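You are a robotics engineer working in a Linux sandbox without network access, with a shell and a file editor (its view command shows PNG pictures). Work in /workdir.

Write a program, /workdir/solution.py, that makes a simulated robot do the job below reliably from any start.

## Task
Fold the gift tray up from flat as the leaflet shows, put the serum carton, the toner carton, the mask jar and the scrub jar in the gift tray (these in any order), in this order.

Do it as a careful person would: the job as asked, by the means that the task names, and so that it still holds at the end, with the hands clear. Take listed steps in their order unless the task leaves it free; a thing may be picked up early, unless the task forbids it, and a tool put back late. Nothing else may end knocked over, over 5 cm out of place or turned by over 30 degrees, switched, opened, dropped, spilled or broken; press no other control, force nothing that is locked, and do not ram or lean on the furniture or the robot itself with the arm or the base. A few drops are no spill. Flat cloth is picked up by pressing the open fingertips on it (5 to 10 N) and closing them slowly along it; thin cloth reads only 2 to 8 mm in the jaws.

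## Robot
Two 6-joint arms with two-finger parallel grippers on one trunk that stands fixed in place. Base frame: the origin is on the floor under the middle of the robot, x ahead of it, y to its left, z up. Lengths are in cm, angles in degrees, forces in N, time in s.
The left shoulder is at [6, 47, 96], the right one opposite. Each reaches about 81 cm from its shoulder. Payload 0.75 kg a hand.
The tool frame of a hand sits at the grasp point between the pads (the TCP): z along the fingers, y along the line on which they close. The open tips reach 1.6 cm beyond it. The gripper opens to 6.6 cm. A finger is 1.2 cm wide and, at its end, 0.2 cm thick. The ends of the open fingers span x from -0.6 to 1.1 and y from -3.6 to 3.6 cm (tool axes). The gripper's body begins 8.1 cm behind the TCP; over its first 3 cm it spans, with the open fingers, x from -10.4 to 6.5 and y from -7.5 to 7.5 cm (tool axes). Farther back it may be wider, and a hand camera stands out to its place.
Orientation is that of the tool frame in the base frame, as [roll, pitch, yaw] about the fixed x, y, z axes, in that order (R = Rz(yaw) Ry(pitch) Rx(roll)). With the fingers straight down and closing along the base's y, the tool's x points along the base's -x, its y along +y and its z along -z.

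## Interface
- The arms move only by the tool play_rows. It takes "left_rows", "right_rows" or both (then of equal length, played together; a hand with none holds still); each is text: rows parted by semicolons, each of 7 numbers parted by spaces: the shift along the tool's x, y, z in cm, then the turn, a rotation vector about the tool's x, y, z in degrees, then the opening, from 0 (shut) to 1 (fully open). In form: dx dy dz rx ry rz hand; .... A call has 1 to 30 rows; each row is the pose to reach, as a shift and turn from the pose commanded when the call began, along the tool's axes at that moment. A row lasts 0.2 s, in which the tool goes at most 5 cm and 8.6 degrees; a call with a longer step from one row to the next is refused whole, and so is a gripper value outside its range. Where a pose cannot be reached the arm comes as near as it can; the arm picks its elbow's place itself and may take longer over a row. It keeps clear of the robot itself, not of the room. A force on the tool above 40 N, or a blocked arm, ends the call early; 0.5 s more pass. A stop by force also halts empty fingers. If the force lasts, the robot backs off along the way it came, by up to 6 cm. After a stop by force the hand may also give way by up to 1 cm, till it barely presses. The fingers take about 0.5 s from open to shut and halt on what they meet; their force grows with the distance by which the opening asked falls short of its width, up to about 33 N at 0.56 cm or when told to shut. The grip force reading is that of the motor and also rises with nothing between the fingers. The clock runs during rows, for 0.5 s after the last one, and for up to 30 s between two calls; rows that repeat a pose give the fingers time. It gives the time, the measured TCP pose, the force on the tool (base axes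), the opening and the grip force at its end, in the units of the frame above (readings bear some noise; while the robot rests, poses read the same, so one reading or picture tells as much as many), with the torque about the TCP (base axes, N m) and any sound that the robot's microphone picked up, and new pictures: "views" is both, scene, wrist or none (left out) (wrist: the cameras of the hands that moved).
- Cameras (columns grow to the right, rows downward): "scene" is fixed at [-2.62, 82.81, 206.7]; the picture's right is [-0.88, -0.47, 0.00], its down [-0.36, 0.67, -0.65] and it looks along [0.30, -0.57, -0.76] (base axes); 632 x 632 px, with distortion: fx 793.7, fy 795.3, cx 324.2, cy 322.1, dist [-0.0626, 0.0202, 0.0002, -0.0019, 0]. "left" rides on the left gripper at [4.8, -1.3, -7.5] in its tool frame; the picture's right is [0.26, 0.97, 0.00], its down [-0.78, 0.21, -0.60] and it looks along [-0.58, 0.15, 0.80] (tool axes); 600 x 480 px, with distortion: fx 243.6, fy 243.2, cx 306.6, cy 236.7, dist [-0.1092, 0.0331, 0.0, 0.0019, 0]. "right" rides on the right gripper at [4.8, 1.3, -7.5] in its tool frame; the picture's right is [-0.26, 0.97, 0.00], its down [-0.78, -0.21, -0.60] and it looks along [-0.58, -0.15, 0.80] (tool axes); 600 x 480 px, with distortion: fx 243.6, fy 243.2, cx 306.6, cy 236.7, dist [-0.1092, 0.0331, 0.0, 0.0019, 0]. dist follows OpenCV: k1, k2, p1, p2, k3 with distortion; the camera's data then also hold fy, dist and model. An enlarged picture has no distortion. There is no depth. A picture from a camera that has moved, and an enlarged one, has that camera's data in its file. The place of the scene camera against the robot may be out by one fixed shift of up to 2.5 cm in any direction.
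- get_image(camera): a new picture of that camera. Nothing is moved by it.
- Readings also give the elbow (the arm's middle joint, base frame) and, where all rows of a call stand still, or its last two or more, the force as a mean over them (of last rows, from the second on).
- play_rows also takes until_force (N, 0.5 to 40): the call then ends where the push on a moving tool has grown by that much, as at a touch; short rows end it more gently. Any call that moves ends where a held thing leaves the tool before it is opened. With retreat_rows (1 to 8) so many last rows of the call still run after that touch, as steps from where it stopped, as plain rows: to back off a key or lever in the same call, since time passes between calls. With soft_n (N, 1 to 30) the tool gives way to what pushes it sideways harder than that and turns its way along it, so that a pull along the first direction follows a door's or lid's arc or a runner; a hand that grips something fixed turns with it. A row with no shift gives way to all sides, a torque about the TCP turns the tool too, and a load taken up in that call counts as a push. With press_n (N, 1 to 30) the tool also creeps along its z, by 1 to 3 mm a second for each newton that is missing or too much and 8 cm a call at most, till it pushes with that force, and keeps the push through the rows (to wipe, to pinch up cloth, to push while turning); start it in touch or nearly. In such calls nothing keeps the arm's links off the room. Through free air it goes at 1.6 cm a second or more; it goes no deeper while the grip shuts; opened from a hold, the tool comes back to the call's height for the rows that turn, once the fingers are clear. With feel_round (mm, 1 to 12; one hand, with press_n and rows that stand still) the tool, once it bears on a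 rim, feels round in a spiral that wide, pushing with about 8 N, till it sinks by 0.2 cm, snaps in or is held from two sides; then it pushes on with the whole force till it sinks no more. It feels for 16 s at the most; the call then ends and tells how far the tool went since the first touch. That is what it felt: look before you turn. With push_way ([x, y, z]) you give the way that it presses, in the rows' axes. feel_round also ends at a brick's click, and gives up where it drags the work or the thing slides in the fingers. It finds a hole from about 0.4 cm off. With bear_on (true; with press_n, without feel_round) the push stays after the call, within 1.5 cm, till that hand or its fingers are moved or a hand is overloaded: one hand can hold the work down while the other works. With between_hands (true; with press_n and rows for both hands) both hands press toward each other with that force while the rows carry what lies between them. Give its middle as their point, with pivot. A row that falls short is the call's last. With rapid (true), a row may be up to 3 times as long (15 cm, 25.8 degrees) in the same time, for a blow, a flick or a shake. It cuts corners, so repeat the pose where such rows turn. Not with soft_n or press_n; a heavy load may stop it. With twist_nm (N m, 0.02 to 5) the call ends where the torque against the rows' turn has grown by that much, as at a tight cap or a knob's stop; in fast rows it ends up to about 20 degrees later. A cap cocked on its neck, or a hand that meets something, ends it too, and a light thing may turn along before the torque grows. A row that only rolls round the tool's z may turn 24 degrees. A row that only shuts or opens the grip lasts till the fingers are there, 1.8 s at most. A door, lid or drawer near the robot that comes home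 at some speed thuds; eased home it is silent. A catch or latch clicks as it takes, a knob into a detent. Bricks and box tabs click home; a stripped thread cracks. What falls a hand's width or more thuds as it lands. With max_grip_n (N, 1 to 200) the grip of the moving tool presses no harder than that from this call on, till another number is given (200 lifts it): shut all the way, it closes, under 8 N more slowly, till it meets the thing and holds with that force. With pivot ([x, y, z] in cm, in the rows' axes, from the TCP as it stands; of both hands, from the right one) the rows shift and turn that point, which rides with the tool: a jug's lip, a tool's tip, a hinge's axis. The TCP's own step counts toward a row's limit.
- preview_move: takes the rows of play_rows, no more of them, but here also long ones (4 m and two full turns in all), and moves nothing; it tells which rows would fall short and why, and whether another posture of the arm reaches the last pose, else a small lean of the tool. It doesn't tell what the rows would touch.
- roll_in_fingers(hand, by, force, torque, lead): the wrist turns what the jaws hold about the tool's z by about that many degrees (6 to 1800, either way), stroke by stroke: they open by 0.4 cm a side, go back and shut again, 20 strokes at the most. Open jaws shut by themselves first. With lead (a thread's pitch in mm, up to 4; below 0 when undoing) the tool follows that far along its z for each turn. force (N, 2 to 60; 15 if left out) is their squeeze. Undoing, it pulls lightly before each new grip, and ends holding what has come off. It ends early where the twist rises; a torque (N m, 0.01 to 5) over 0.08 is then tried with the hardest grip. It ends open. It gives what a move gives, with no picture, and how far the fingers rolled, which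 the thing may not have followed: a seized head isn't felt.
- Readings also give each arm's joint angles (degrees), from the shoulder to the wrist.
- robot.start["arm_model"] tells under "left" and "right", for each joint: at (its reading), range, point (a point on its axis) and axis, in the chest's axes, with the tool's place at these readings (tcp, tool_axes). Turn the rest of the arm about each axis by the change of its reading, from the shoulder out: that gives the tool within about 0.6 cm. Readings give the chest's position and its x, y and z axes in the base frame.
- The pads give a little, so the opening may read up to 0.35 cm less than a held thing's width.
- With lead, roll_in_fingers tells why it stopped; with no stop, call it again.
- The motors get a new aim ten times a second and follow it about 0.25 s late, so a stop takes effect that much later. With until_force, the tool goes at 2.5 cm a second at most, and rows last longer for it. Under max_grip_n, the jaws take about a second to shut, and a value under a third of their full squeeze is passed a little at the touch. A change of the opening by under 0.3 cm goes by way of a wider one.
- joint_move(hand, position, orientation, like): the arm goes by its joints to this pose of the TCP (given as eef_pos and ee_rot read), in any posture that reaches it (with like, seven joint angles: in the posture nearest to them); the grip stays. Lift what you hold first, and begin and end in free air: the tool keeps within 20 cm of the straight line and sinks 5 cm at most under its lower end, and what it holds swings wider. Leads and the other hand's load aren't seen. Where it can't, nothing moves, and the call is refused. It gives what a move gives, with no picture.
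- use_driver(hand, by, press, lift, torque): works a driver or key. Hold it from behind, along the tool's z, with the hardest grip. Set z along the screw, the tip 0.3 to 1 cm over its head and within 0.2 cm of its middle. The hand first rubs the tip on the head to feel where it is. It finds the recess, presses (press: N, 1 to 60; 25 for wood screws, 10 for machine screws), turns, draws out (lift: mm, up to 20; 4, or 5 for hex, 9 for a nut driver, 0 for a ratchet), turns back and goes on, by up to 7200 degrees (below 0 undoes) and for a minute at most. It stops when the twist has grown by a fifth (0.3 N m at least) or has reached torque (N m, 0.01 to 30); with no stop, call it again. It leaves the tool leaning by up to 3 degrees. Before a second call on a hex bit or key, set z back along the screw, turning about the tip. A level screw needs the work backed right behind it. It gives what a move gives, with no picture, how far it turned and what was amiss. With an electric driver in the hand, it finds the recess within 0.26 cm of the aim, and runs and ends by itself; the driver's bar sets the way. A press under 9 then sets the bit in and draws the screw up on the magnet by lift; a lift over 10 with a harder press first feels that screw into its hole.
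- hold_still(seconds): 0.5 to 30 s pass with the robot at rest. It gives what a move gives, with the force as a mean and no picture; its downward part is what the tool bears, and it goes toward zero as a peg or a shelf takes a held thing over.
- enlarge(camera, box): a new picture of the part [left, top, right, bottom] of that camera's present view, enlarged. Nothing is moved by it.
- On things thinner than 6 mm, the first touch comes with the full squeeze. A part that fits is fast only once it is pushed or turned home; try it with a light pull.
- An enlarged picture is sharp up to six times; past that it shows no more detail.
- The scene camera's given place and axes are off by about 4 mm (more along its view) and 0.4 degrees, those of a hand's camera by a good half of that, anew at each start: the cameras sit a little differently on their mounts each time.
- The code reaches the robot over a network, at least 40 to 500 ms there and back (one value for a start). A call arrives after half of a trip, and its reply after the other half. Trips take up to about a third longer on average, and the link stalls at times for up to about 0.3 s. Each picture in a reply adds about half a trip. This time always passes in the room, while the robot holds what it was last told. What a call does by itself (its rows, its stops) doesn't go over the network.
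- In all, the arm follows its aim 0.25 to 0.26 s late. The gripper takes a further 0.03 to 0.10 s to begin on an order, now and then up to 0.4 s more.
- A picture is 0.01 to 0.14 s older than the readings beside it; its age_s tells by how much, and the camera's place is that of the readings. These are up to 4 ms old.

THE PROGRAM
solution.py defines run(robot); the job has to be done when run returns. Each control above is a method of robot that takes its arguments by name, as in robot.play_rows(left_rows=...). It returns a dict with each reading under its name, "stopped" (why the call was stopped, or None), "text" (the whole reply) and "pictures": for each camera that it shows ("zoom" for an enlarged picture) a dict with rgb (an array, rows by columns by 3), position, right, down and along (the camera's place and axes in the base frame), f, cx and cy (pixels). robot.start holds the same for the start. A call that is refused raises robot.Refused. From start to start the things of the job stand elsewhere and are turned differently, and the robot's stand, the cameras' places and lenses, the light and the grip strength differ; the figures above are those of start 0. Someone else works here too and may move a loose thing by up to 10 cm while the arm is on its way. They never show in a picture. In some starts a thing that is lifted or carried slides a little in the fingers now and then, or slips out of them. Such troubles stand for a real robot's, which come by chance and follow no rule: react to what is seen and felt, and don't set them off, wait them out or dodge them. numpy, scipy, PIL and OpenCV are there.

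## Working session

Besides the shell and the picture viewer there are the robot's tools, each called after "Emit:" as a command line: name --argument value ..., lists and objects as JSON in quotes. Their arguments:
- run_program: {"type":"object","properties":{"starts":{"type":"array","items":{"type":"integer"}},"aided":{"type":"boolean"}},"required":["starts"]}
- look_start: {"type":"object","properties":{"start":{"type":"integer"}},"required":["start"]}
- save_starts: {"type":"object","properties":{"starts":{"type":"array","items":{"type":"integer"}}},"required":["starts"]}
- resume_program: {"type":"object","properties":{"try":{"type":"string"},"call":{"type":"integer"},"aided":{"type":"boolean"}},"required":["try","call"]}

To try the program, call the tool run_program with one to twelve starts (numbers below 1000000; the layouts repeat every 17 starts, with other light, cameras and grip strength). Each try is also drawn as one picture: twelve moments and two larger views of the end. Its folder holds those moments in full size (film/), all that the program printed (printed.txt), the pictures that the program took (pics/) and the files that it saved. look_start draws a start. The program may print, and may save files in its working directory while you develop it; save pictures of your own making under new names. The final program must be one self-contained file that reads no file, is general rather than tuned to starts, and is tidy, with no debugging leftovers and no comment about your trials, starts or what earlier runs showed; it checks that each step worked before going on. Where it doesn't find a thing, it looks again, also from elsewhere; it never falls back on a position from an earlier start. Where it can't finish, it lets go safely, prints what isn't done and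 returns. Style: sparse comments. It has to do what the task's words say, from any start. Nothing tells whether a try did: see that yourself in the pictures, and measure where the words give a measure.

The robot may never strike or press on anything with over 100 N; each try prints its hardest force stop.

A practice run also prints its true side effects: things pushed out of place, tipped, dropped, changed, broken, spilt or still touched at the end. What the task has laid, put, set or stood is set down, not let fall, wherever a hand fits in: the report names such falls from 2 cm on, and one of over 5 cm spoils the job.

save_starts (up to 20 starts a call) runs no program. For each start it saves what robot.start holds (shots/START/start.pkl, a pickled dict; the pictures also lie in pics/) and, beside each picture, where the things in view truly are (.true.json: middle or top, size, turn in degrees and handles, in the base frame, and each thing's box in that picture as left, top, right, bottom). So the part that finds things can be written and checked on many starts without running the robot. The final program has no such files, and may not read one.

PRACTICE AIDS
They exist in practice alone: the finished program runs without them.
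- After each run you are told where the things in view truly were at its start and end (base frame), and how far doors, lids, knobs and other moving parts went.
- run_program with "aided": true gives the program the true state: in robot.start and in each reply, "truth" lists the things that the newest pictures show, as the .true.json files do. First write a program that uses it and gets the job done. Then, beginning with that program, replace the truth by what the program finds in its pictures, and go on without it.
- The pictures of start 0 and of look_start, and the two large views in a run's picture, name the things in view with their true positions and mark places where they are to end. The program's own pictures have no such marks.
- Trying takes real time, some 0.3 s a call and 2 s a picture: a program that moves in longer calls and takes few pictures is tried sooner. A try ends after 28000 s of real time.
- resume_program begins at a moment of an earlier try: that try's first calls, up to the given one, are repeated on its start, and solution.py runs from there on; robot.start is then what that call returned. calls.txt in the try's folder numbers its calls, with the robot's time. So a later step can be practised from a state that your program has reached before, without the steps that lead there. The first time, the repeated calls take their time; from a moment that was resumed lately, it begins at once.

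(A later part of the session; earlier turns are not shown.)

```bash
cd /workdir && cat src/a_kin.py src/b_model.py
```

```text
"""Folds the gift tray up from its flat blank and packs the two cartons and the two jars into it."""
import re
from collections import Counter
from functools import partial
from itertools import islice

import cv2
import numpy as np
from scipy.spatial import cKDTree
from scipy.spatial.transform import Rotation as Rot

LEFT, RIGHT, SCENE = 1, -1, 0
FRONT, BACK = -1, 1
SIDES = {LEFT: 'left', RIGHT: 'right'}
JOINTS = [0, 1, 3, 4, 5, 6]
STIFFNESS = np.array([70, 265, 227, 10, 37, 10.0])  # N m per radian
OPEN = 6.6
DOWN = np.diag([-1.0, 1.0, -1.0])
UP = np.array([0, 0, 1.0])


class Trouble(Exception):
    """A move could not be made as planned; the step may be tried again."""


class GiveUp(Exception):
    """The job cannot be finished."""


def sin(degrees):
    return np.sin(np.radians(degrees))


def cos(degrees):
    return np.cos(np.radians(degrees))


def turn(axis, degrees):
    x, y, z = axis
    K = np.array([[0, -z, y], [z, 0, -x], [-y, x, 0]])
    return np.eye(3) + sin(degrees) * K + (1 - cos(degrees)) * K @ K


def Rx(degrees):
    return turn((1, 0, 0), degrees)


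def Ry(degrees):
    return turn((0, 1, 0), degrees)


def Rz(degrees):
    return turn((0, 0, 1), degrees)


def rotvec(R):
    return np.degrees(cv2.Rodrigues(R)[0].ravel())


def rotation(vector):
    return cv2.Rodrigues(np.radians(np.asarray(vector, float)))[0]


def grid(*ranges):
    return np.stack(np.meshgrid(*ranges), axis=-1).reshape(-1, len(ranges))


# ---------------------------------------------------------------- arms

class Arm:
    def __init__(self, model, chest):
        self.at = np.array(model['at'])[JOINTS]
        self.range = np.array(model['range'])[JOINTS]
        self.axis = np.array(model['axis'])[JOINTS]
        self.axis /= np.linalg.norm(self.axis, axis=1)[:, None]
        self.point = np.array(model['point'])[JOINTS] + chest
        self.tcp = np.array(model['tcp']) + chest
        self.tool = Rot.from_matrix(np.array(model['tool_axes']).T).as_matrix()

    def chain(self, q):
        R, t, axes, points = np.eye(3), np.zeros(3), [], []
        for axis, point, change in zip(self.axis, self.point, q - self.at):
            axis, point = R @ axis, R @ point + t
            axes.append(axis)
            points.append(point)
            Q = rotation(axis * change)
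            R, t = Q @ R, Q @ (t - point) + point
        return R @ self.tcp + t, R @ self.tool, np.array(axes), np.array(points)

    def pose(self, q):
        return self.chain(q)[:2]

    def spans(self, way):
        """Whether the wrist is within reach and the hand clear of the robot's stand."""
        return np.linalg.norm(way.p - 20 * way.R[:, 2] - self.point[1]) < 59.3 and min(way.p[0], way.p[0] - 15 * way.R[0, 2]) > 24

    def solve(self, p, R, q):
        """Joint angles for a pose, near q; None where they are out of range or the wrist is nearly straight."""
        for _ in range(40):
            x, M, axes, points = self.chain(q)
            error = np.r_[p - x, 20 * np.radians(rotvec(R @ M.T))]
            if np.abs(error).max() < 0.003:
                inside = (q > self.range[:, 0] + 2).all() and (q < self.range[:, 1] - 2).all()
                return q if inside and q[4] > 8 else None
            J = np.vstack([np.cross(axes, x - points).T, 20 * axes.T])
            step = np.degrees(np.linalg.solve(J.T @ J + 0.05 * np.eye(6), J.T @ error))
            q = q + step * min(1, 25 / np.abs(step).max())
        return None

    def aim(self, q, way, wrench):
        """The pose to command so that the soft joints, moving this way under this load, come to q."""
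        x, _, axes, points = self.chain(q)
        lever = np.einsum('ij,ij->i', np.cross(x - points, -UP), axes) / 50
        load = 0.35 * lever[1] + 0.65 * np.cross(points[4] - points[1], -UP) @ axes[1] / 50
        sag = np.array([0, 0.1 - 1.28 * load, -0.5, 0.04 - 1.2 * lever[3], -1.2 * lever[4], 0])
        friction = np.array([0.22, 0.75 * load, 0.42, 0.12, 0.1, 0.22])
        torque = (np.cross(axes, x - points) @ wrench[:3] + axes @ wrench[3:]) / 100
        return self.pose(q + sag + friction * way + np.degrees(torque / STIFFNESS))


class Way:
    """A waypoint: the TCP's pose, the opening in cm, and a push to exert at a point beside the TCP."""

    def __init__(self, p, R, gap, push=(0, 0, 0), lever=(0, 0, 0), rows=1):
        self.p, self.R, self.gap, self.rows = np.array(p, float), R, gap, rows
        self.wrench = np.r_[push, np.cross(lever, push)]


def tip_offset(R, finger, gap):
    """From the TCP to the lowest corner of a fingertip; finger is its side on the tool's y."""
    return R @ [0.25, finger * gap / 2, 1.6] - UP * (0.7 * abs(R[2, 0]) + 0.1 * abs(R[2, 1]))


def tip(point, R, gap=0, finger=0, push=(0, 0, 0), rows=1):
    offset = tip_offset(R, finger, gap)
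    return Way(point - offset, R, gap, push, offset, rows)


BODY = np.vstack([np.reshape(np.meshgrid(*[np.linspace(a, b, int((b - a) / 1.8) + 2) for a, b in zip(low, high)]), (3, -1)).T
                  for low, high in (((-3, -7.5, -11), (3, 7.5, -8.1)), ((-10.6, -2.7, -15), (-3, 2.7, -8.1)),
                                    ((3, -2.2, -10), (6.6, 2.2, -6.6)), ((-3.5, -3.5, -22), (3.5, 3.5, -11)))])
FINGER = np.array([(x, y, 1.6 - back) for back in np.arange(0, 9.8, 0.8)
                   for x in (-0.6 - 0.3 * back, 0.25, 1.1 + 0.15 * back) for y in (0, 0.2 + 0.23 * back)])


def hand_points(p, R, gap):
    """Points on the surface of a hand: fingers, rail, cameras and motor."""
    finger = FINGER + [0, gap / 2, 0]
    return p + np.vstack([BODY, finger, finger * [1, -1, 1]]) @ R.T


class Hand:
    def __init__(self, side, start):
        self.name = SIDES[side]
        self.arm = Arm(start['arm_model'][self.name], np.array(start['chest position']))
        self.offset, self.skew = np.zeros(3), np.eye(3)  # how the readings differ from the fingers' true pose
        self.clicks = 0
        self.read(start)
        self.gap = min(OPEN, self.width)
        self.rest()

    def read(self, reply):
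        self.p = np.array(reply[self.name + '_eef_pos'], float)
        self.R = self.skew @ Rot.from_euler('xyz', reply[self.name + '_ee_rot'], degrees=True).as_matrix()
        self.q = np.array(reply[self.name + '_joint angles'])[JOINTS]
        self.force = np.array(reply[self.name + '_contact_force'], float)
        self.width = reply[self.name + '_width']

    def rest(self, command=None):
        self.goal, self.way, self.wrench = self.q, np.zeros(6), np.zeros(6)
        self.command = command or self.arm.aim(self.q, self.way, self.wrench)

    def pose(self, q):
        p, R = self.arm.pose(q)
        return p - self.offset, self.skew @ R

    def solve(self, p, R, near=None):
        q = self.arm.solve(p + self.offset, self.skew.T @ R, self.arm.at if near is None else near)
        if q is None:
            raise Trouble(f'the {self.name} hand cannot reach {np.round(p, 1)}')
        return q

    def tip(self, finger=0):
        return self.p - self.offset + tip_offset(self.R, finger, self.width)

    def laden(self):
        return self.gap == 0 and self.width > 2.8

    def reaches(self, ways):
        q = self.arm.at
        for way in ways:
            q = self.arm.solve(way.p + self.offset, self.skew.T @ way.R, q)
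            if q is None or q[4] < 13:
                return False
        return True

    def plan(self, ways, step):
        """Joint angles, opening and wrench for each row on straight lines through the waypoints."""
        p, R = self.pose(self.goal)
        q, gap, wrench, path = self.goal, self.gap, self.wrench, []
        for way in ways:
            shift, spin = way.p - p, rotvec(R.T @ way.R)
            rows = int(np.ceil(max(np.linalg.norm(shift) / step, np.linalg.norm(spin) / 7, way.rows,
                                   np.linalg.norm((way.wrench - wrench)[:3]) / 5)))
            for f in np.arange(1, rows + 1) / rows:
                q = self.solve(p + shift * f, R @ rotation(spin * f), q)
                path.append((q, gap + (way.gap - gap) * f, wrench + (way.wrench - wrench) * f))
            p, R, gap, wrench = way.p, way.R, way.gap, way.wrench
        return path

    def commands(self, path):
        out = []
        for q, gap, self.wrench in path:
            self.way = np.clip(self.way + (q - self.goal) / 0.08, -1, 1)
            self.goal = q
            out.append((*self.arm.aim(q, self.way, self.wrench), gap))
        return out

    def spaced(self, commands):
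        """The commands with more put between those that lie farther apart than a row may go."""
        (p0, R0), out = self.command, []
        for p, R, gap in commands:
            spin = rotvec(R0.T @ R)
            parts = int(max(np.linalg.norm(p - p0) / 4.8, np.linalg.norm(spin) / 8.3)) + 1
            out += [(p0 + (p - p0) * f, R0 @ rotation(spin * f), gap) for f in np.arange(1, parts + 1) / parts]
            p0, R0 = p, R
        return out

    def rows(self, commands):
        """The opening goes in twentieths, since a smaller change would make the jaws open wider first."""
        p0, R0 = self.command
        rows = [[*(R0.T @ (p - p0)), *rotvec(R0.T @ R), np.clip(round(20 * gap / OPEN) / 20, 0, 1)] for p, R, gap in commands]
        self.command, self.gap = commands[-1][:2], commands[-1][2]
        return ';'.join(' '.join(f'{x:.3f}' for x in row) for row in rows)


class Rig:
    def __init__(self, robot):
        self.robot = robot
        self.hands = {side: Hand(side, robot.start) for side in SIDES}
        self.adrift = True  # whether the commanded poses are only roughly known

    def call(self, control, **arguments):
        try:
            reply = getattr(self.robot, control)(**arguments)
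        except self.robot.Refused as refusal:
            raise Trouble(str(refusal))
        if 'left_eef_pos' in reply:
            for hand in self.hands.values():
                hand.read(reply)
        return reply

    def jump(self, side, way):
        hand = self.hands[side]
        q = hand.solve(way.p, way.R)
        p, R = hand.arm.pose(q)
        self.call('joint_move', hand=hand.name, position=p.tolist(), like=np.insert(q, 2, 0).tolist(),
                  orientation=Rot.from_matrix(R).as_euler('xyz', degrees=True).tolist())
        hand.rest((p, R))

    def move(self, ways, step=3.5, carrying=False, **options):
        """Moves the hands, given as {side: waypoints}, together."""
        paths = {self.hands[side]: self.hands[side].plan(some, step) for side, some in ways.items()}
        commands = {hand: hand.commands(path) for hand, path in paths.items()}
        while any(commands.values()):
            commands = {hand: hand.spaced(some or [(*hand.command, hand.gap)]) for hand, some in commands.items()}
            count = min(30, max(map(len, commands.values())))
            rows = {hand.name + '_rows': hand.rows((some + some[-1:] * count)[:count]) for hand, some in commands.items()}
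            reply = self.call('play_rows', **rows, **options)
            stopped = reply['stopped']
            for hand in paths:
                hand.clicks += ''.join(re.findall('heard:.*', reply['text'])).count('click')
            self.adrift |= bool(stopped) or 'out of reach' in reply['text']
            if stopped:
                row = re.search(r'row (\d+)', stopped)
                if carrying or not row or 'left the tool' not in stopped:
                    for hand in self.hands.values():
                        hand.rest()
                    raise Trouble(stopped)
                # Card that springs out of the jaws ends the call and takes the push off both hands.
                count = int(row[1])
                for hand in self.hands.values():
                    some = commands.get(hand, [(*hand.command, hand.gap)])
                    commands[hand] = some + some[-1:] * max(0, count + 1 - len(some))
                    hand.command = hand.arm.aim(hand.q, np.zeros(6), np.zeros(6))
            commands = {hand: some[count:] for hand, some in commands.items()}



# ---------------------------------------------------------------- the things

HALF_WIDTH, HALF_LENGTH, WALL, CARD = 7.15, 12.55, 5.0, 0.3
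BOARD = (36, 72, 0.8)
CARTON, JAR = (10, 3.5, 3.5), (4.3, 4.3, 4)
WALLS = [('wall', wall) for wall in (FRONT, BACK)]
EARS = [('ear', side, wall) for side in (RIGHT, LEFT) for wall in (FRONT, BACK)]
FLAPS = {side: [(part, side) for part in ('outer', 'top', 'inner')] for side in (RIGHT, LEFT)}
HINGES = WALLS + EARS + FLAPS[RIGHT] + FLAPS[LEFT]
CLOSED = (90, 88, 92)


def flap_shapes(side):
    """The shapes in which an end flap comes to rest, from closed to flat."""
    return [dict(zip(FLAPS[side], angles)) for angles in (CLOSED, (48, 48, 5), (52, 45, 72), (18, 0, 0), (0, 0, 0))]


def raised(wall):
    """A long wall as it stands after creasing, with its ears splayed out."""
    return {('wall', wall): 92, ('ear', LEFT, wall): -40, ('ear', RIGHT, wall): -40}


def strip(length, near, far, start=0):
    return np.array([(start, -near), (length, -far), (length, far), (start, near)])


TAB = np.array([(4.82, 2.4), (5.12, 2.6), (5.12, 4.95), (4.82, 5.15)])
PANELS = {'base': strip(HALF_WIDTH, HALF_LENGTH, HALF_LENGTH, -HALF_WIDTH), 'wall': strip(WALL, 12.3, 12.3),
          'ear': np.array([(0, 0.27), (6.2, 0.27), (6.6, 0.7), (6.6, 3.22), (4.15, 4.52), (0, 4.78)]),
          'outer': strip(5.15, 7.23, 7.23), 'top': strip(0.63, 6.83, 6.83),
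          'inner': np.vstack([(0, -6.82), (4.82, -6.55), TAB[::-1] * [1, -1], TAB, (4.82, 6.55), (0, 6.82)])}
SHAPES = [PANELS['base']] + [PANELS[hinge[0]] for hinge in HINGES]


class Tray:
    """The card: the place of its base on the board and the angle of each crease."""

    def __init__(self, origin, yaw, angle=None):
        self.origin, self.yaw, self.angle = np.array(origin, float), yaw, dict(angle or dict.fromkeys(HINGES, 0))
        self.axes = Rz(yaw)

    def vector(self):
        return np.array([*self.origin, self.yaw, *(self.angle[hinge] for hinge in HINGES)], float)

    @staticmethod
    def of(vector):
        return Tray(vector[:3], vector[3], zip(HINGES, vector[4:]))

    def bent(self, angle):
        return Tray(self.origin, self.yaw, {**self.angle, **angle})

    def frames(self):
        """For each panel its origin, the direction away from its crease and the direction along it."""
        u, v, z = self.axes.T
        middle = self.origin + z * CARD / 2
        frames = {'base': (middle, u, v)}
        for wall in FRONT, BACK:
            a, foot = self.angle['wall', wall], middle + wall * HALF_WIDTH * u
            up, inward = wall * cos(a) * u + sin(a) * z, cos(a) * z - wall * sin(a) * u
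            frames['wall', wall] = foot, up, v
            for side in SIDES:
                a = self.angle['ear', side, wall]
                frames['ear', side, wall] = foot + side * 12.3 * v, side * cos(a) * v + sin(a) * inward, up
        for side in SIDES:
            a, foot = 0, middle + side * HALF_LENGTH * v
            for hinge in FLAPS[side]:
                a += self.angle[hinge]
                frames[hinge] = foot, side * cos(a) * v + sin(a) * z, u
                foot = foot + PANELS[hinge[0]][1, 0] * frames[hinge][1]
        return np.array([frames[key] for key in ['base'] + HINGES])

    def place(self, panels, spots):
        """Spots on panels, given by their numbers, in the base frame."""
        frames = self.frames()[panels]
        return frames[..., 0, :] + spots[:, :1] * frames[..., 1, :] + spots[:, 1:] * frames[..., 2, :]

    def closed(self, side):
        """An end wall stays upright only while its tabs hold it."""
        return self.angle['outer', side] > 78

    def open_ears(self, wall):
        return [side for side in (RIGHT, LEFT) if self.angle['ear', side, wall] < 68 and self.angle['outer', side] < 33]

    def settled(self):
        """The tray with its creases within what the card allows."""
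        tray = self.bent({hinge: np.clip(self.angle[hinge], -50 if hinge in EARS else 0, 98) for hinge in HINGES})
        for side in filter(self.closed, SIDES):
            tray = tray.bent(dict(zip(FLAPS[side][1:], CLOSED[1:])))
        return tray

    def flap_edge(self, side):
        angles = np.cumsum([self.angle[hinge] for hinge in FLAPS[side]])
        lengths = np.array([5.15, 0.63, 4.82])
        return HALF_LENGTH + lengths @ cos(angles), CARD / 2 + lengths @ sin(angles)

    def holds(self, thing):
        if thing.centre is None or not (self.closed(LEFT) and self.closed(RIGHT)):
            return False
        return (abs((thing.outline() - self.origin) @ self.axes)[:, :2] < (HALF_WIDTH + 0.5, HALF_LENGTH)).all()

    def walls(self):
        boxes = [((sign * HALF_WIDTH, 0, 2.6), (0.4, 25, 5.2)) for sign in (-1, 1)]
        boxes += [((0, sign * 12.2, 2.7), (14.4, 1, 5.4)) for sign in (-1, 1)]
        return [Thing('wall', size, self.origin + self.axes @ centre, self.yaw) for centre, size in boxes]


class Thing:
    """A box or an upright cylinder."""

    def __init__(self, name, size, centre=None, yaw=0):
        self.name, self.size, self.centre, self.yaw = name, np.array(size, float), centre, yaw
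        self.round, self.seen, self.score, self.missed = 'jar' in name, False, 0, []

    def moved(self, centre, yaw):
        return Thing(self.name, self.size, centre, yaw)

    def note(self, found, score, least):
        self.seen = score > least
        if self.seen:
            self.centre, self.yaw, self.score = found.centre, found.yaw, score

    def distance(self, points):
        local = np.abs((points - self.centre) @ Rz(self.yaw))
        if self.round:
            local = np.c_[np.hypot(local[:, 0], local[:, 1]), np.zeros(len(local)), local[:, 2]]
        beyond = local - self.size / 2
        return np.linalg.norm(np.maximum(beyond, 0), axis=1) + np.minimum(beyond.max(axis=1), 0)

    def rim(self):
        """Spots round its middle and their outward normals, in its own axes."""
        if self.round:
            normals = np.array([(cos(a), sin(a), 0) for a in range(0, 360, 15)])
            return normals * self.size / 2, normals
        spots = [(x, y, 0) for x in np.linspace(-0.85, 0.85, 8) for y in (-1, 1)] + [(x, y, 0) for x in (-1, 1) for y in (-0.5, -0.2, 0.2, 0.5)]
        return spots * self.size / 2, np.trunc(spots)

    def outline(self):
        spots = self.rim()[0] if self.round else [(x, y, 0) for x in np.linspace(-1, 1, 7) for y in (-1, 1)] * self.size / 2
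        return self.centre + spots @ Rz(self.yaw).T
```

```bash
cd /workdir && cat src/c_fold.py
```

```text
# ---------------------------------------------------------------- folding

class Folder:
    """The folding moves. Places are in the tray's frame: u to the back, v to the left, z above the board."""

    def at(self, u, v, z):
        return self.tray.origin + self.tray.axes @ [u, v, z]

    def local(self, point):
        return self.tray.axes.T @ (point - self.tray.origin)

    def posture(self, side, lean, pitch=0, spin=90):
        """Leaning toward the hand's own side, pitched to the back; the jaws close along u (spin 90) or v (0)."""
        return self.tray.axes @ Rx(-side * lean) @ Ry(pitch) @ Rz(-side * spin) @ DOWN

    def tip(self, u, v, z, R, gap=0, finger=0, push=(0, 0, 0), rows=1):
        return tip(self.at(u, v, z), R, gap, finger, self.tray.axes @ push, rows)

    def go(self, side, ways, step=3.5, **options):
        self.rig.move({side: ways}, step, **options)

    def choose(self, side, make, options):
        """The first option whose waypoints the hand reaches clear of the goods, else the clearest it reaches."""
        best, best_room = None, -np.inf
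        for option in options:
            ways = make(*option)
            if self.rig.hands[side].reaches(ways):
                room = self.room(ways)
                if room > best_room:
                    best, best_room = option, room
                if room > 0.6:
                    break
        if best is None:
            raise Trouble(f'the {SIDES[side]} hand cannot reach its work')
        return best

    def touch(self, side, make, level, finger=0):
        """Lowers a fingertip along make(z, push) until it bears on something; returns the height found."""
        hand = self.rig.hands[side]
        for depth in np.arange(0.2, 2.3, 0.5):
            self.go(side, [make(level - depth, (0, 0, -3))], 0.7)
            if hand.force[2] > 7:
                break
        return self.local(hand.tip(finger))[2]

    def hold(self, side, u, v, lean, pitch=0, force=18, height=8, spin=90, aside=0):
        """Presses the card onto the board with shut fingers, which also tells how high they truly are."""
        def make(lean, pitch):
            R = self.posture(side, lean, pitch, spin)
            return [self.tip(u + aside, v, height, R), self.tip(u + aside, v, 2.5, R), self.tip(u, v, -1.6, R)]

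        ways = make(*self.choose(side, make, [(lean + a, pitch - b) for a, b in ((0, 0), (0, 10), (5, 20), (8, 30))]))
        hand, R = self.rig.hands[side], ways[0].R
        self.go(side, ways[:2])
        found = self.touch(side, lambda z, push: self.tip(u, v, z, R, push=push), CARD)
        hand.offset[2] = np.clip(hand.offset[2] + found - CARD, -1.2, 1.2)
        self.go(side, [self.tip(u, v, CARD + 0.3, R, push=(0, 0, -3)), self.tip(u, v, CARD - 0.1, R, push=(0, 0, -force), rows=2)])

    def let_go(self, side, height=8):
        hand = self.rig.hands[side]
        R = hand.pose(hand.goal)[1]
        u, v, z = self.local(hand.tip())
        self.go(side, [self.tip(u, v, z, R, hand.gap), self.tip(u, v, max(z, height), R, hand.gap)])

    def start_long_walls(self):
        """With the back wall held down, lifts the blank by its front edge, takes the front wall in the jaws
        and bends it as the base comes down, so that both long creases take a set."""
        holder = RIGHT if self.tray.origin[1] < 0 else LEFT
        side, v = -holder, np.clip(-self.tray.origin[1], -7, 7)
        self.hold(holder, HALF_WIDTH + 3.3, v + holder, 30, 0, spin=0, height=4)
        self.outcomes = [{('wall', FRONT): 42, ('wall', BACK): 20}]
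        hand, v, edge, reach = self.rig.hands[side], v + 3 * side, -HALF_WIDTH - WALL, HALF_WIDTH * 2 + WALL

        def finger(u, z, push=(0, 0, 0), slope=8):
            # Against the flat card the lowest corner of the fingertip leads, or it would ride over the edge.
            return self.tip(u, v, z, self.posture(side, 20, -slope, 122 if slope == 8 else 90), OPEN, -side, push)

        def feel(u, level):
            self.go(side, [finger(u, 9), finger(u, 2)])
            return self.touch(side, lambda z, push: finger(u, z, push), level, -side)

        def arc(angle, force, below=0, slope=8):
            return finger(edge + reach * (1 - cos(angle)) + below * sin(slope), floor + reach * sin(angle) - below * cos(slope),
                          (force * cos(angle), 0, min(1.5, angle / 2 - 0.5) - force * sin(angle)), slope)

        def jaws(base, wall, gap, rows=1):
            u, z = HALF_WIDTH * (1 - 2 * cos(base)) - 2.2 * cos(wall), 0.15 + 2 * HALF_WIDTH * sin(base) + 2.2 * sin(wall)
            return self.tip(u, v, z, self.posture(side, 20, wall - 90), gap, rows=rows)

        if self.tray.angle['wall', FRONT] > 65:
            self.go(side, [self.tip(-HALF_WIDTH, v, 9, self.posture(side, 20), 4), jaws(0, 90, 4), jaws(0, 90, 0, 6)], 2)
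            self.go(side, [jaws(base, 90 - base / 2.7, 0) for base in range(6, 55, 6)], 1)
        else:
            card = feel(-4.5, CARD)
            self.go(side, [finger(-4.5, 4)])
            for force in 6, 8, 7:
                # Where the blank overhangs the board, the finger must not sink beside the table's edge.
                floor = max(feel(edge - 1.4, card - CARD), card - 0.55)
                self.go(side, [finger(u, floor - 0.1, (push, 0, -1.5)) for u, push in
                               ((edge - 1.4, 0), (edge - 1, 0), (edge + 0.2, force / 2), (edge + 0.2, force))], 0.7)
                edge = np.clip(self.local(hand.tip(-side))[0], edge - 0.4, edge + 1)
                self.go(side, [arc(a, force) for a in (0, 1, 2, 3, 4.5, 6, 8, 10)], 1)
                if hand.force[0] > -3.5:
                    continue
                self.go(side, [arc(a, force) for a in range(14, 39, 4)], 1.2)
                self.go(side, [arc(a, 3) for a in range(38, 20, -4)] + [finger(edge - 1.2, 4.5), finger(edge - 1, floor + 0.25, slope=15)], 1.6)
                self.go(side, [arc(9, 4, 2.8, 15)] + [arc(a, 4, 2.8, np.interp(a, [10, 40], [15, 20])) for a in range(14, 55, 4)], 0.9)
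                self.go(side, [jaws(54, 70, 0, 6), jaws(54, 70, 0, 4)])
                if hand.width > 0.12:
                    break
            else:
                raise Trouble('the front edge of the blank does not come up')
        self.go(side, [jaws(b, w, 0) for b, w in ((50, 80), (42, 92), (32, 104), (20, 115))], 1)
        self.go(side, [jaws(22, 90, 0), jaws(24, 72, 0), jaws(24, 72, 4, 4)], 1)
        self.go(side, [self.tip(-8.5, v, 14, self.posture(side, 20, -15), 4)])
        self.let_go(holder, 6)
        self.sprung = Counter({FRONT: 2, BACK: 2})

    def plow(self, side, wall, v, angle, lean, slope=15):
        """Carries the raised edge of a long wall up on the pad of the outer finger and pushes the wall over."""
        hand, finger = self.rig.hands[side], wall * side
        R = self.posture(side, lean, wall * slope)

        def way(u, z, push=(0, 0)):
            return self.tip(wall * u, v, z, R, OPEN, finger, (-wall * push[0], 0, push[1]))

        start = max(0.15, WALL * sin(angle) - 1.5)
        ways = []
        for a in np.arange(angle, 90 - slope, 6):
            below = min(1.5, WALL * sin(a) - start + 0.15, 0.8 + (a - angle) / 40 + start)
            z = 0.15 + WALL * sin(a) - below
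            lift = 0 if a == angle else np.interp(a, [10, 50], [4, 0])
            ways.append(way(HALF_WIDTH + WALL * cos(a) - below * np.tan(np.radians(slope)), z, (np.interp(a, [12, 30], [7, 4]), lift)))
        for a in range(85, 116, 10):
            ways.append(way(HALF_WIDTH + 3.6 * cos(a) + 0.15, 0.15 + 3.6 * sin(a), (4 * sin(a), 4 * cos(a))))
        return ways, [way(7.5, 3.8), way(11.8, 3.8), way(11.8, 7)]

    def crease(self, side, wall, v):
        """Presses a half raised long wall nearly flat onto the base, so that it stands upright when let go."""
        def make(lean, pitch):
            R = self.posture(side, lean, wall * pitch)

            def on(a, force, rows=1):
                r = np.interp(a, [80, 130], [3.3, 4.2])
                return self.tip(wall * (HALF_WIDTH + r * cos(a) + 0.2 * sin(a)), v, 0.15 + r * sin(a) - 0.2 * cos(a), R,
                                push=(-wall * force * sin(a), 0, force * cos(a)), rows=rows)

            return ([self.tip(wall * 12.8, v, 7, R), self.tip(wall * 12.8, v, 1.6, R)] + [on(a, 4) for a in range(30, 141, 10)]
                    + [on(150, 12), on(157, 22), on(157, 22, 20)] + [on(a, 0) for a in (140, 120, 100, 80)] + [self.tip(wall * 9, v, 8, R)])

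        ways = make(*self.choose(side, make, [(27, 12), (22, 12), (28, 5), (35, 0)]))
        self.go(side, ways[:2])
        self.go(side, ways[2:-5], 1)
        self.go(side, ways[-5:], 1.6)

    def lies_flat(self, wall):
        """A low wall looks much the same at any angle, so it counts as raised for two tries after its crease was started."""
        return self.tray.angle['wall', wall] < 30 and self.sprung[wall] <= 0

    def fold_wall(self, wall):
        if self.lies_flat(wall):
            return self.start_long_walls()
        self.sprung[wall] -= 1
        angle = 15 if wall == BACK else max(15, self.tray.angle['wall', wall])
        self.outcomes = [raised(wall), {('wall', wall): 55}]
        side = wall * (RIGHT if self.tray.origin[1] < 0 else LEFT)
        edge = HALF_WIDTH + WALL * cos(angle)

        def make(v, lean):
            ways, back = self.plow(side, wall, v, angle, lean)
            down = [self.tip(wall * (edge + 1.7), v, z, ways[0].R, OPEN, wall * side) for z in (7, 2.5, 0.2)]
            return down + ways + back

        v, lean = self.choose(side, make, [(side * v, lean) for v in (6, 9, 3, 0, 11, -3) for lean in (20, 30)])
        ways = make(v, lean)
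        self.hold(-side, -1.5 * wall, v - 8 * side, 30, -5 * wall)
        if angle < 38:
            self.go(side, ways[:2])
            self.go(side, ways[2:4], 0.8)
            self.go(side, ways[4:-3], 0.8)
            self.go(side, ways[-3:])
        self.crease(side, wall, v)
        self.let_go(-side)

    def fold_ear(self, side, wall):
        """Sweeps an ear round its crease with the inner finger and pinches it against its wall."""
        def make(lean, pitch):
            R, slant = self.posture(side, lean, pitch), np.tan(np.radians(pitch))

            def sweep(u, v, gap, z=1.6, more=0):
                return self.tip(wall * u + slant * (z - 3), side * v, z, self.posture(side, lean + more, pitch), gap, -wall * side)

            def pinch(gap, rows):
                return self.tip(wall * HALF_WIDTH + slant * 1.8, side * 8, 1.8, R, gap, rows=rows)

            return [sweep(11.2, 9.5, 0, 7), sweep(11.2, 9.5, 0),
                    sweep(11.2, 13.5, 0), sweep(9.9, 15.5, 0), sweep(7.2, 16.3, 2), sweep(4.7, 15.5, 5),
                    sweep(3.2, 13.1, 6.2), sweep(3.1, 11, 6.1), sweep(3.6, 9, 5), sweep(4.4, 8, 3.8),
                    pinch(2.4, 1), pinch(2, 2), pinch(2, 1),
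                    sweep(4.4, 8, 3.7), sweep(3.2, 7, 5, 2, 3), sweep(3, 5.5, 5.5, 4, 7), sweep(3.4, 7, 6, 7.5, 7), sweep(3.4, 12, 6, 10)]

        self.outcomes = [{('ear', side, wall): 90}]
        ways = make(*self.choose(side, make, [(20, 0), (25, -5), (30, -10), (35, -15), (35, -25)]))
        self.go(side, ways[:1])
        self.hold(-side, wall * 6.1, -side * 7.7, 20, force=13, height=9, aside=-wall * 1.5)
        self.go(side, ways[1:2])
        self.go(side, ways[2:6], 1)
        self.go(side, ways[6:10], 1)
        self.go(side, ways[10:13], 1)
        self.go(side, ways[13:], 1.2)
        self.let_go(-side, 9)

    def end_way(self, side, v, z, lean, gap, finger, push=(0, 0), rows=1, pitch=0):
        """A fingertip over the tray's middle line, with the jaws closing along it; push is inward and upward."""
        return self.tip(0, side * v, z, self.posture(side, lean, pitch, 0), gap, finger * side, (0, -side * push[0], push[1]), rows)

    def start_flap(self, side):
        """Takes an ear in the jaws and tips the tray over that end, so that the board bends the flap."""
        def make(wall, lean):
            pivot = self.at(0, side * HALF_LENGTH, 0)
            grip = self.tip(wall * 4.3, side * 12.35, 1.8, self.posture(side, lean, 0, 0))

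            def tipped(angle, force=5, rows=1):
                Q = self.tray.axes @ Rx(-side * angle) @ self.tray.axes.T
                return Way(pivot + Q @ (grip.p - pivot), Q @ grip.R, 0, -force * UP, rows=rows)

            return ([Way(grip.p + z * UP, grip.R, 4) for z in (6, 0)] + [tipped(0, 0, 5)]
                    + [tipped(a) for a in np.linspace(4, 48 - lean, 12)] + [tipped(48 - lean, rows=5)]
                    + [tipped(a, 3) for a in np.linspace(48 - lean, 0, 10)] + [Way(grip.p, grip.R, 2, rows=4), Way(grip.p + 8 * UP, grip.R, 2)])

        ways = make(*self.choose(side, make, [(FRONT, 0), (BACK, 0), (FRONT, 5)]))
        self.rig.move({side: ways[:1], -side: [self.tip(0, -side * 28, 20, self.posture(-side, 15))]})
        self.go(side, ways[1:3], 2)
        self.go(side, ways[3:16])
        self.go(side, ways[16:-2])
        self.go(side, ways[-2:])

    def square_wall(self, side, wall):
        """Nudges a long wall upright."""
        def make(lean, pitch):
            R = self.posture(side, lean, wall * pitch)
            return [self.tip(wall * u, side * 8, z, R, push=(-wall * force, 0, 0)) for u, z, force in
                    ((10, 6.5, 0), (10, 4, 0), (7.4, 4, 2), (7.4, 4, 2), (10, 4, 0), (10, 6.5, 0))]

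        ways = make(*self.choose(side, make, [(20, 15), (25, 8), (30, 0), (35, -10)]))
        self.go(side, ways[:2])
        self.go(side, ways[2:4], 0.7)
        self.go(side, ways[4:], 2)

    def raise_flap(self, side):
        """Carries the flap's edge up on the pad of the outer finger and bends the flap over the ears."""
        def way(v, z, lean=30, push=(0, 0), rows=1):
            return self.end_way(side, v, z, lean, OPEN, 1, push, rows)

        def over(a, rows=1):
            # The fingertip draws away from the crease as it presses, or the next crease would give instead.
            r = 1.5 + a / 600
            return way(HALF_LENGTH - r * sin(a) + 0.15 * cos(a), 5.3 + r * cos(a) + 0.15 * sin(a), 30,
                       (6.5 * cos(a) + 1.3 * sin(a), 1.3 * cos(a) - 6.5 * sin(a)), rows)

        def on(a):
            r = np.interp(a, [0, 10, 25, 60], [reach, reach - 0.5, min(reach - 0.8, 8.6), 6.6])
            squeeze = np.interp(a, [0, 30, 50], [3, 2, 0])
            return way(HALF_LENGTH + r * cos(a) + 0.2 * sin(a), 0.15 + r * sin(a), 30,
                       (squeeze * cos(a) + 1.5 * sin(a), 1.5 * cos(a) - squeeze * sin(a)))

        v, z = self.tray.flap_edge(side)
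        reach = v - z * np.tan(np.radians(30)) - HALF_LENGTH
        self.go(side, [way(max(v, 22) + 1.2, 12), way(max(v, 22) + 1.2, 2)])
        self.go(side, [way(max(v, 22) + 1.2, 0.1), way(HALF_LENGTH + reach, 0.1, 30, (3, 0))], 0.7)
        self.go(side, [on(a) for a in range(3, 31, 3)], 0.6)
        self.go(side, [on(a) for a in range(35, 86, 5)], 0.8)
        self.go(side, [over(a) for a in range(0, 106, 15)] + [over(105, 6)], 0.4)
        self.go(side, [way(11, 6.3), way(12.5, 7.8), way(16, 8), way(20, 9), way(21, 12)], 1.2)

    def roll_over(self, side):
        """Turns the inner panel down between the jaws and works its two tabs into their slots."""
        def inner(v, z, lean, gap, push=(0, 0), rows=1):
            return self.end_way(side, v, z, lean, gap, -1, push, rows, pitch)

        def straddle(v, z, lean, push, rows=1, squeeze=0):
            gap = (12.7 - v) / cos(lean) if lean > 0 else (12.7 - v) * cos(lean) + (5.3 - z) * sin(lean)
            return inner(v, z, lean, max(0, gap - squeeze), push, rows)

        def outer(a, force):
            return self.end_way(side, HALF_LENGTH + 4 * cos(a) + 0.15, 0.15 + 4 * sin(a), 38, OPEN, 1, (force * sin(a), force * cos(a)))

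        def height():
            return self.local(hand.tip(-side))[2]

        hand = self.rig.hands[side]
        pitch, = self.choose(side, lambda pitch: [self.end_way(side, 8.5, z, -4, 3.6, -1, pitch=pitch) for z in (0.3, 9)],
                             [(0,), (-6,), (-12,), (-18,)])
        if self.tray.angle['top', side] + self.tray.angle['inner', side] < 80:
            start = max(self.tray.flap_edge(side)[0], HALF_LENGTH + WALL * cos(self.tray.angle['outer', side]), 16.2) + 1.8
            self.go(side, [inner(start, 13, 22, 3), inner(start, 5.8, 22, 3)])
            self.go(side, [inner(16, 6, 22, 5), inner(12.7, 6.9, 22, OPEN, (1, 0))], 1)
            self.go(side, [inner(11, 6.8, 22, OPEN, (1, -1)), inner(9.6, 6.3, 22, OPEN, (1, -1)), inner(8.8, 5.7, 22, OPEN, (1, -1))], 0.6)
        else:
            self.go(side, [self.end_way(side, v, z, 38, OPEN, 1) for v, z in ((20, 11), (20, 5), (18, 2.5))])
            self.go(side, [outer(a, 3) for a in range(35, 91, 11)], 0.6)
        self.go(side, [straddle(8.7, 5.4, 22, (3, -3), 3), straddle(8.7, 4.5, 16, (3, -3)), straddle(8.9, 3.7, 8, (3, -3)),
                       straddle(9.2, 2.8, 2, (3, -3)), straddle(9.7, 2.2, 0, (3, -3))], 0.4)
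        miss = side * self.local(hand.tip(side))[1] - 12.85
        self.tray = Tray(self.at(0, side * np.clip(miss, -0.8, 0.8), 0), self.tray.yaw, self.tray.angle)
        for v, z in (10.05, 1.25), (10.05, 1), (9.75, 0.8):
            # Squeezed too high up, the tabs dig into the base; too far past its edge, the panel buckles upward.
            self.go(side, [straddle(v, height(), -2, (2, 0), 2), straddle(v, z, -2, (2, -3), 2)], 0.4)
            z = height()
            self.go(side, [straddle(v, z, -2, (2, 0), 2), straddle(10.7, z - 0.1, -2, (1, 0), 2, 0.3),
                           straddle(11.3, z - 0.15, -2, (1, 0), 2, 0.4), straddle(11.8, z - 0.15, -2, (1, 0), 3, 0.7)], 0.4)
            for lean in 6, 13, 20:
                # A roll of the shut jaws draws the panel up and frees the tabs.
                if hand.width > 1.8:
                    self.go(side, [self.end_way(side, 12.4, z, lean, 0, 1, (0, -2), 4, pitch)])
            if hand.width < 1.8:
                break
        for grip, lean, z, force in (9, 0, 0.5, 15), (11, 0, 0.5, 17), (30, 12, 1.4, 10), (13, 0, 0.5, 20):
            # The jaws draw the panel down, by sliding along the wall or by rolling back.
            if hand.width > 1.8 or hand.clicks >= 2:
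                break
            self.go(side, [inner(11.75, height(), -1, 1, rows=3), inner(11.75, 1.7, lean, 1, rows=3)])
            self.go(side, [inner(12.25, 1.7, lean, 0, rows=7)], max_grip_n=grip)
            self.go(side, [inner(12.25, z, -lean / 4, 0, (0, -force), 6)])
        z = max(0.8, height())
        self.go(side, [inner(11.6, z, 0, max(1.3, hand.width), rows=3), inner(8.6, z + 0.2, 0, OPEN, rows=4), inner(8.6, 9, 0, OPEN)], max_grip_n=200)

    def seat_tabs(self, side):
        """Presses on the top of a closed end wall, which drives its tabs home."""
        def make(pitch, v=11.7):
            R = self.posture(side, -4, pitch)
            return [self.tip(0, side * v, z, R, push=(0, 0, -force)) for z, force in ((9, 0), (6.5, 0), (5.2, 3), (5.2, 15), (9, 0))]

        pitch, = self.choose(side, make, [(0,), (-8,), (-16,), (-24,)])
        for v in 11.7, 12.4, 11:
            ways = make(pitch, v)
            self.go(side, ways[:2])
            self.go(side, ways[2:4], 0.5)
            borne = self.local(self.rig.hands[side].tip())[2] > 4.7
            self.go(side, ways[4:])
            if borne:
                return self.seated.add(side)

    def pull(self, distance):
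        """Draws the blank toward the robot, and square to it, by the back edges of its two flaps."""
        def way(side, u, z, push=0):
            return self.tip(u, side * 21, z, self.posture(side, 20, -12, 75), push=(0, 0, -push))

        self.rig.move({side: [way(side, 8.4, 8), way(side, 8.4, 2)] for side in SIDES})
        floor = {side: self.touch(side, lambda z, push: way(side, 8.4, z, 3), 0) for side in SIDES}
        skew = 21 * sin(self.tray.yaw)
        self.rig.move({side: [way(side, 6.8, floor[side], 3), way(side, 6.8 - distance + side * skew, floor[side], 3)] for side in SIDES}, 0.8)
        self.rig.move({side: [way(side, 7.8 - distance + side * skew, z) for z in (0.5, 8)] for side in SIDES})
        self.tray = Tray(self.at(-distance, 0, 0), 0)
        self.calibrate()

    def drag(self, home):
        """Takes the front wall in the jaws and slides the tray to where it is to be worked on."""
        side, Q = LEFT if self.tray.origin[1] > 0 else RIGHT, home.axes @ self.tray.axes.T

        def make(lean):
            grip = self.tip(-HALF_WIDTH, 0, 2, self.posture(side, lean))
            there, R = home.origin + Q @ (grip.p - self.tray.origin), Q @ grip.R
            return [Way(grip.p + 7 * UP, grip.R, 4), Way(grip.p, grip.R, 4), Way(grip.p, grip.R, 0, rows=6), Way(grip.p + UP / 2, grip.R, 0),
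                    Way(there + UP / 2, R, 0, rows=6), Way(there, R, 0), Way(there, R, 3, rows=4), Way(there + 7 * UP, R, 3)]

        ways = make(*self.choose(side, make, [(10,), (20,), (30,)]))
        self.stand_by(-side)
        self.go(side, ways[:1])
        self.go(side, ways[1:], 1)
        self.tray = Tray(home.origin, home.yaw, self.tray.angle)

    def square_walls(self, side):
        """Leaves the other hand holding the tray down."""
        self.rig.move({-side: [self.tip(0, -side * 12, 13, self.posture(-side, 15, 0, 0))],
                       side: [self.tip(0, side * 14, 13, self.posture(side, 20))]})
        self.hold(-side, 0, -side * 5, 20, spin=0, height=9)
        for wall in FRONT, BACK:
            self.square_wall(side, wall)

    def fold_end(self, side):
        """Gives a flat end flap its first bend, or rolls a bent one over the ears and into its slots."""
        outer, top, _ = (self.tray.angle[hinge] for hinge in FLAPS[side])
        self.seated.discard(side)
        if not self.tray.closed(side):
            self.rig.hands[side].clicks = 0
        if outer < 6:
            if not self.tray.closed(-side):
                self.square_walls(side)
                self.let_go(-side, 9)
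                self.let_go(side, 9)
                self.look()
            self.outcomes = flap_shapes(side)[3:]
            return self.start_flap(side)
        self.outcomes = flap_shapes(side)
        self.square_walls(side)
        if outer + top < 65:
            self.raise_flap(side)
            self.peek(side)
            if self.tray.angle['outer', side] + self.tray.angle['top', side] < 65:
                raise Trouble(f'the {SIDES[side]} flap did not come up')
        self.roll_over(side)
        self.let_go(-side, 9)
```

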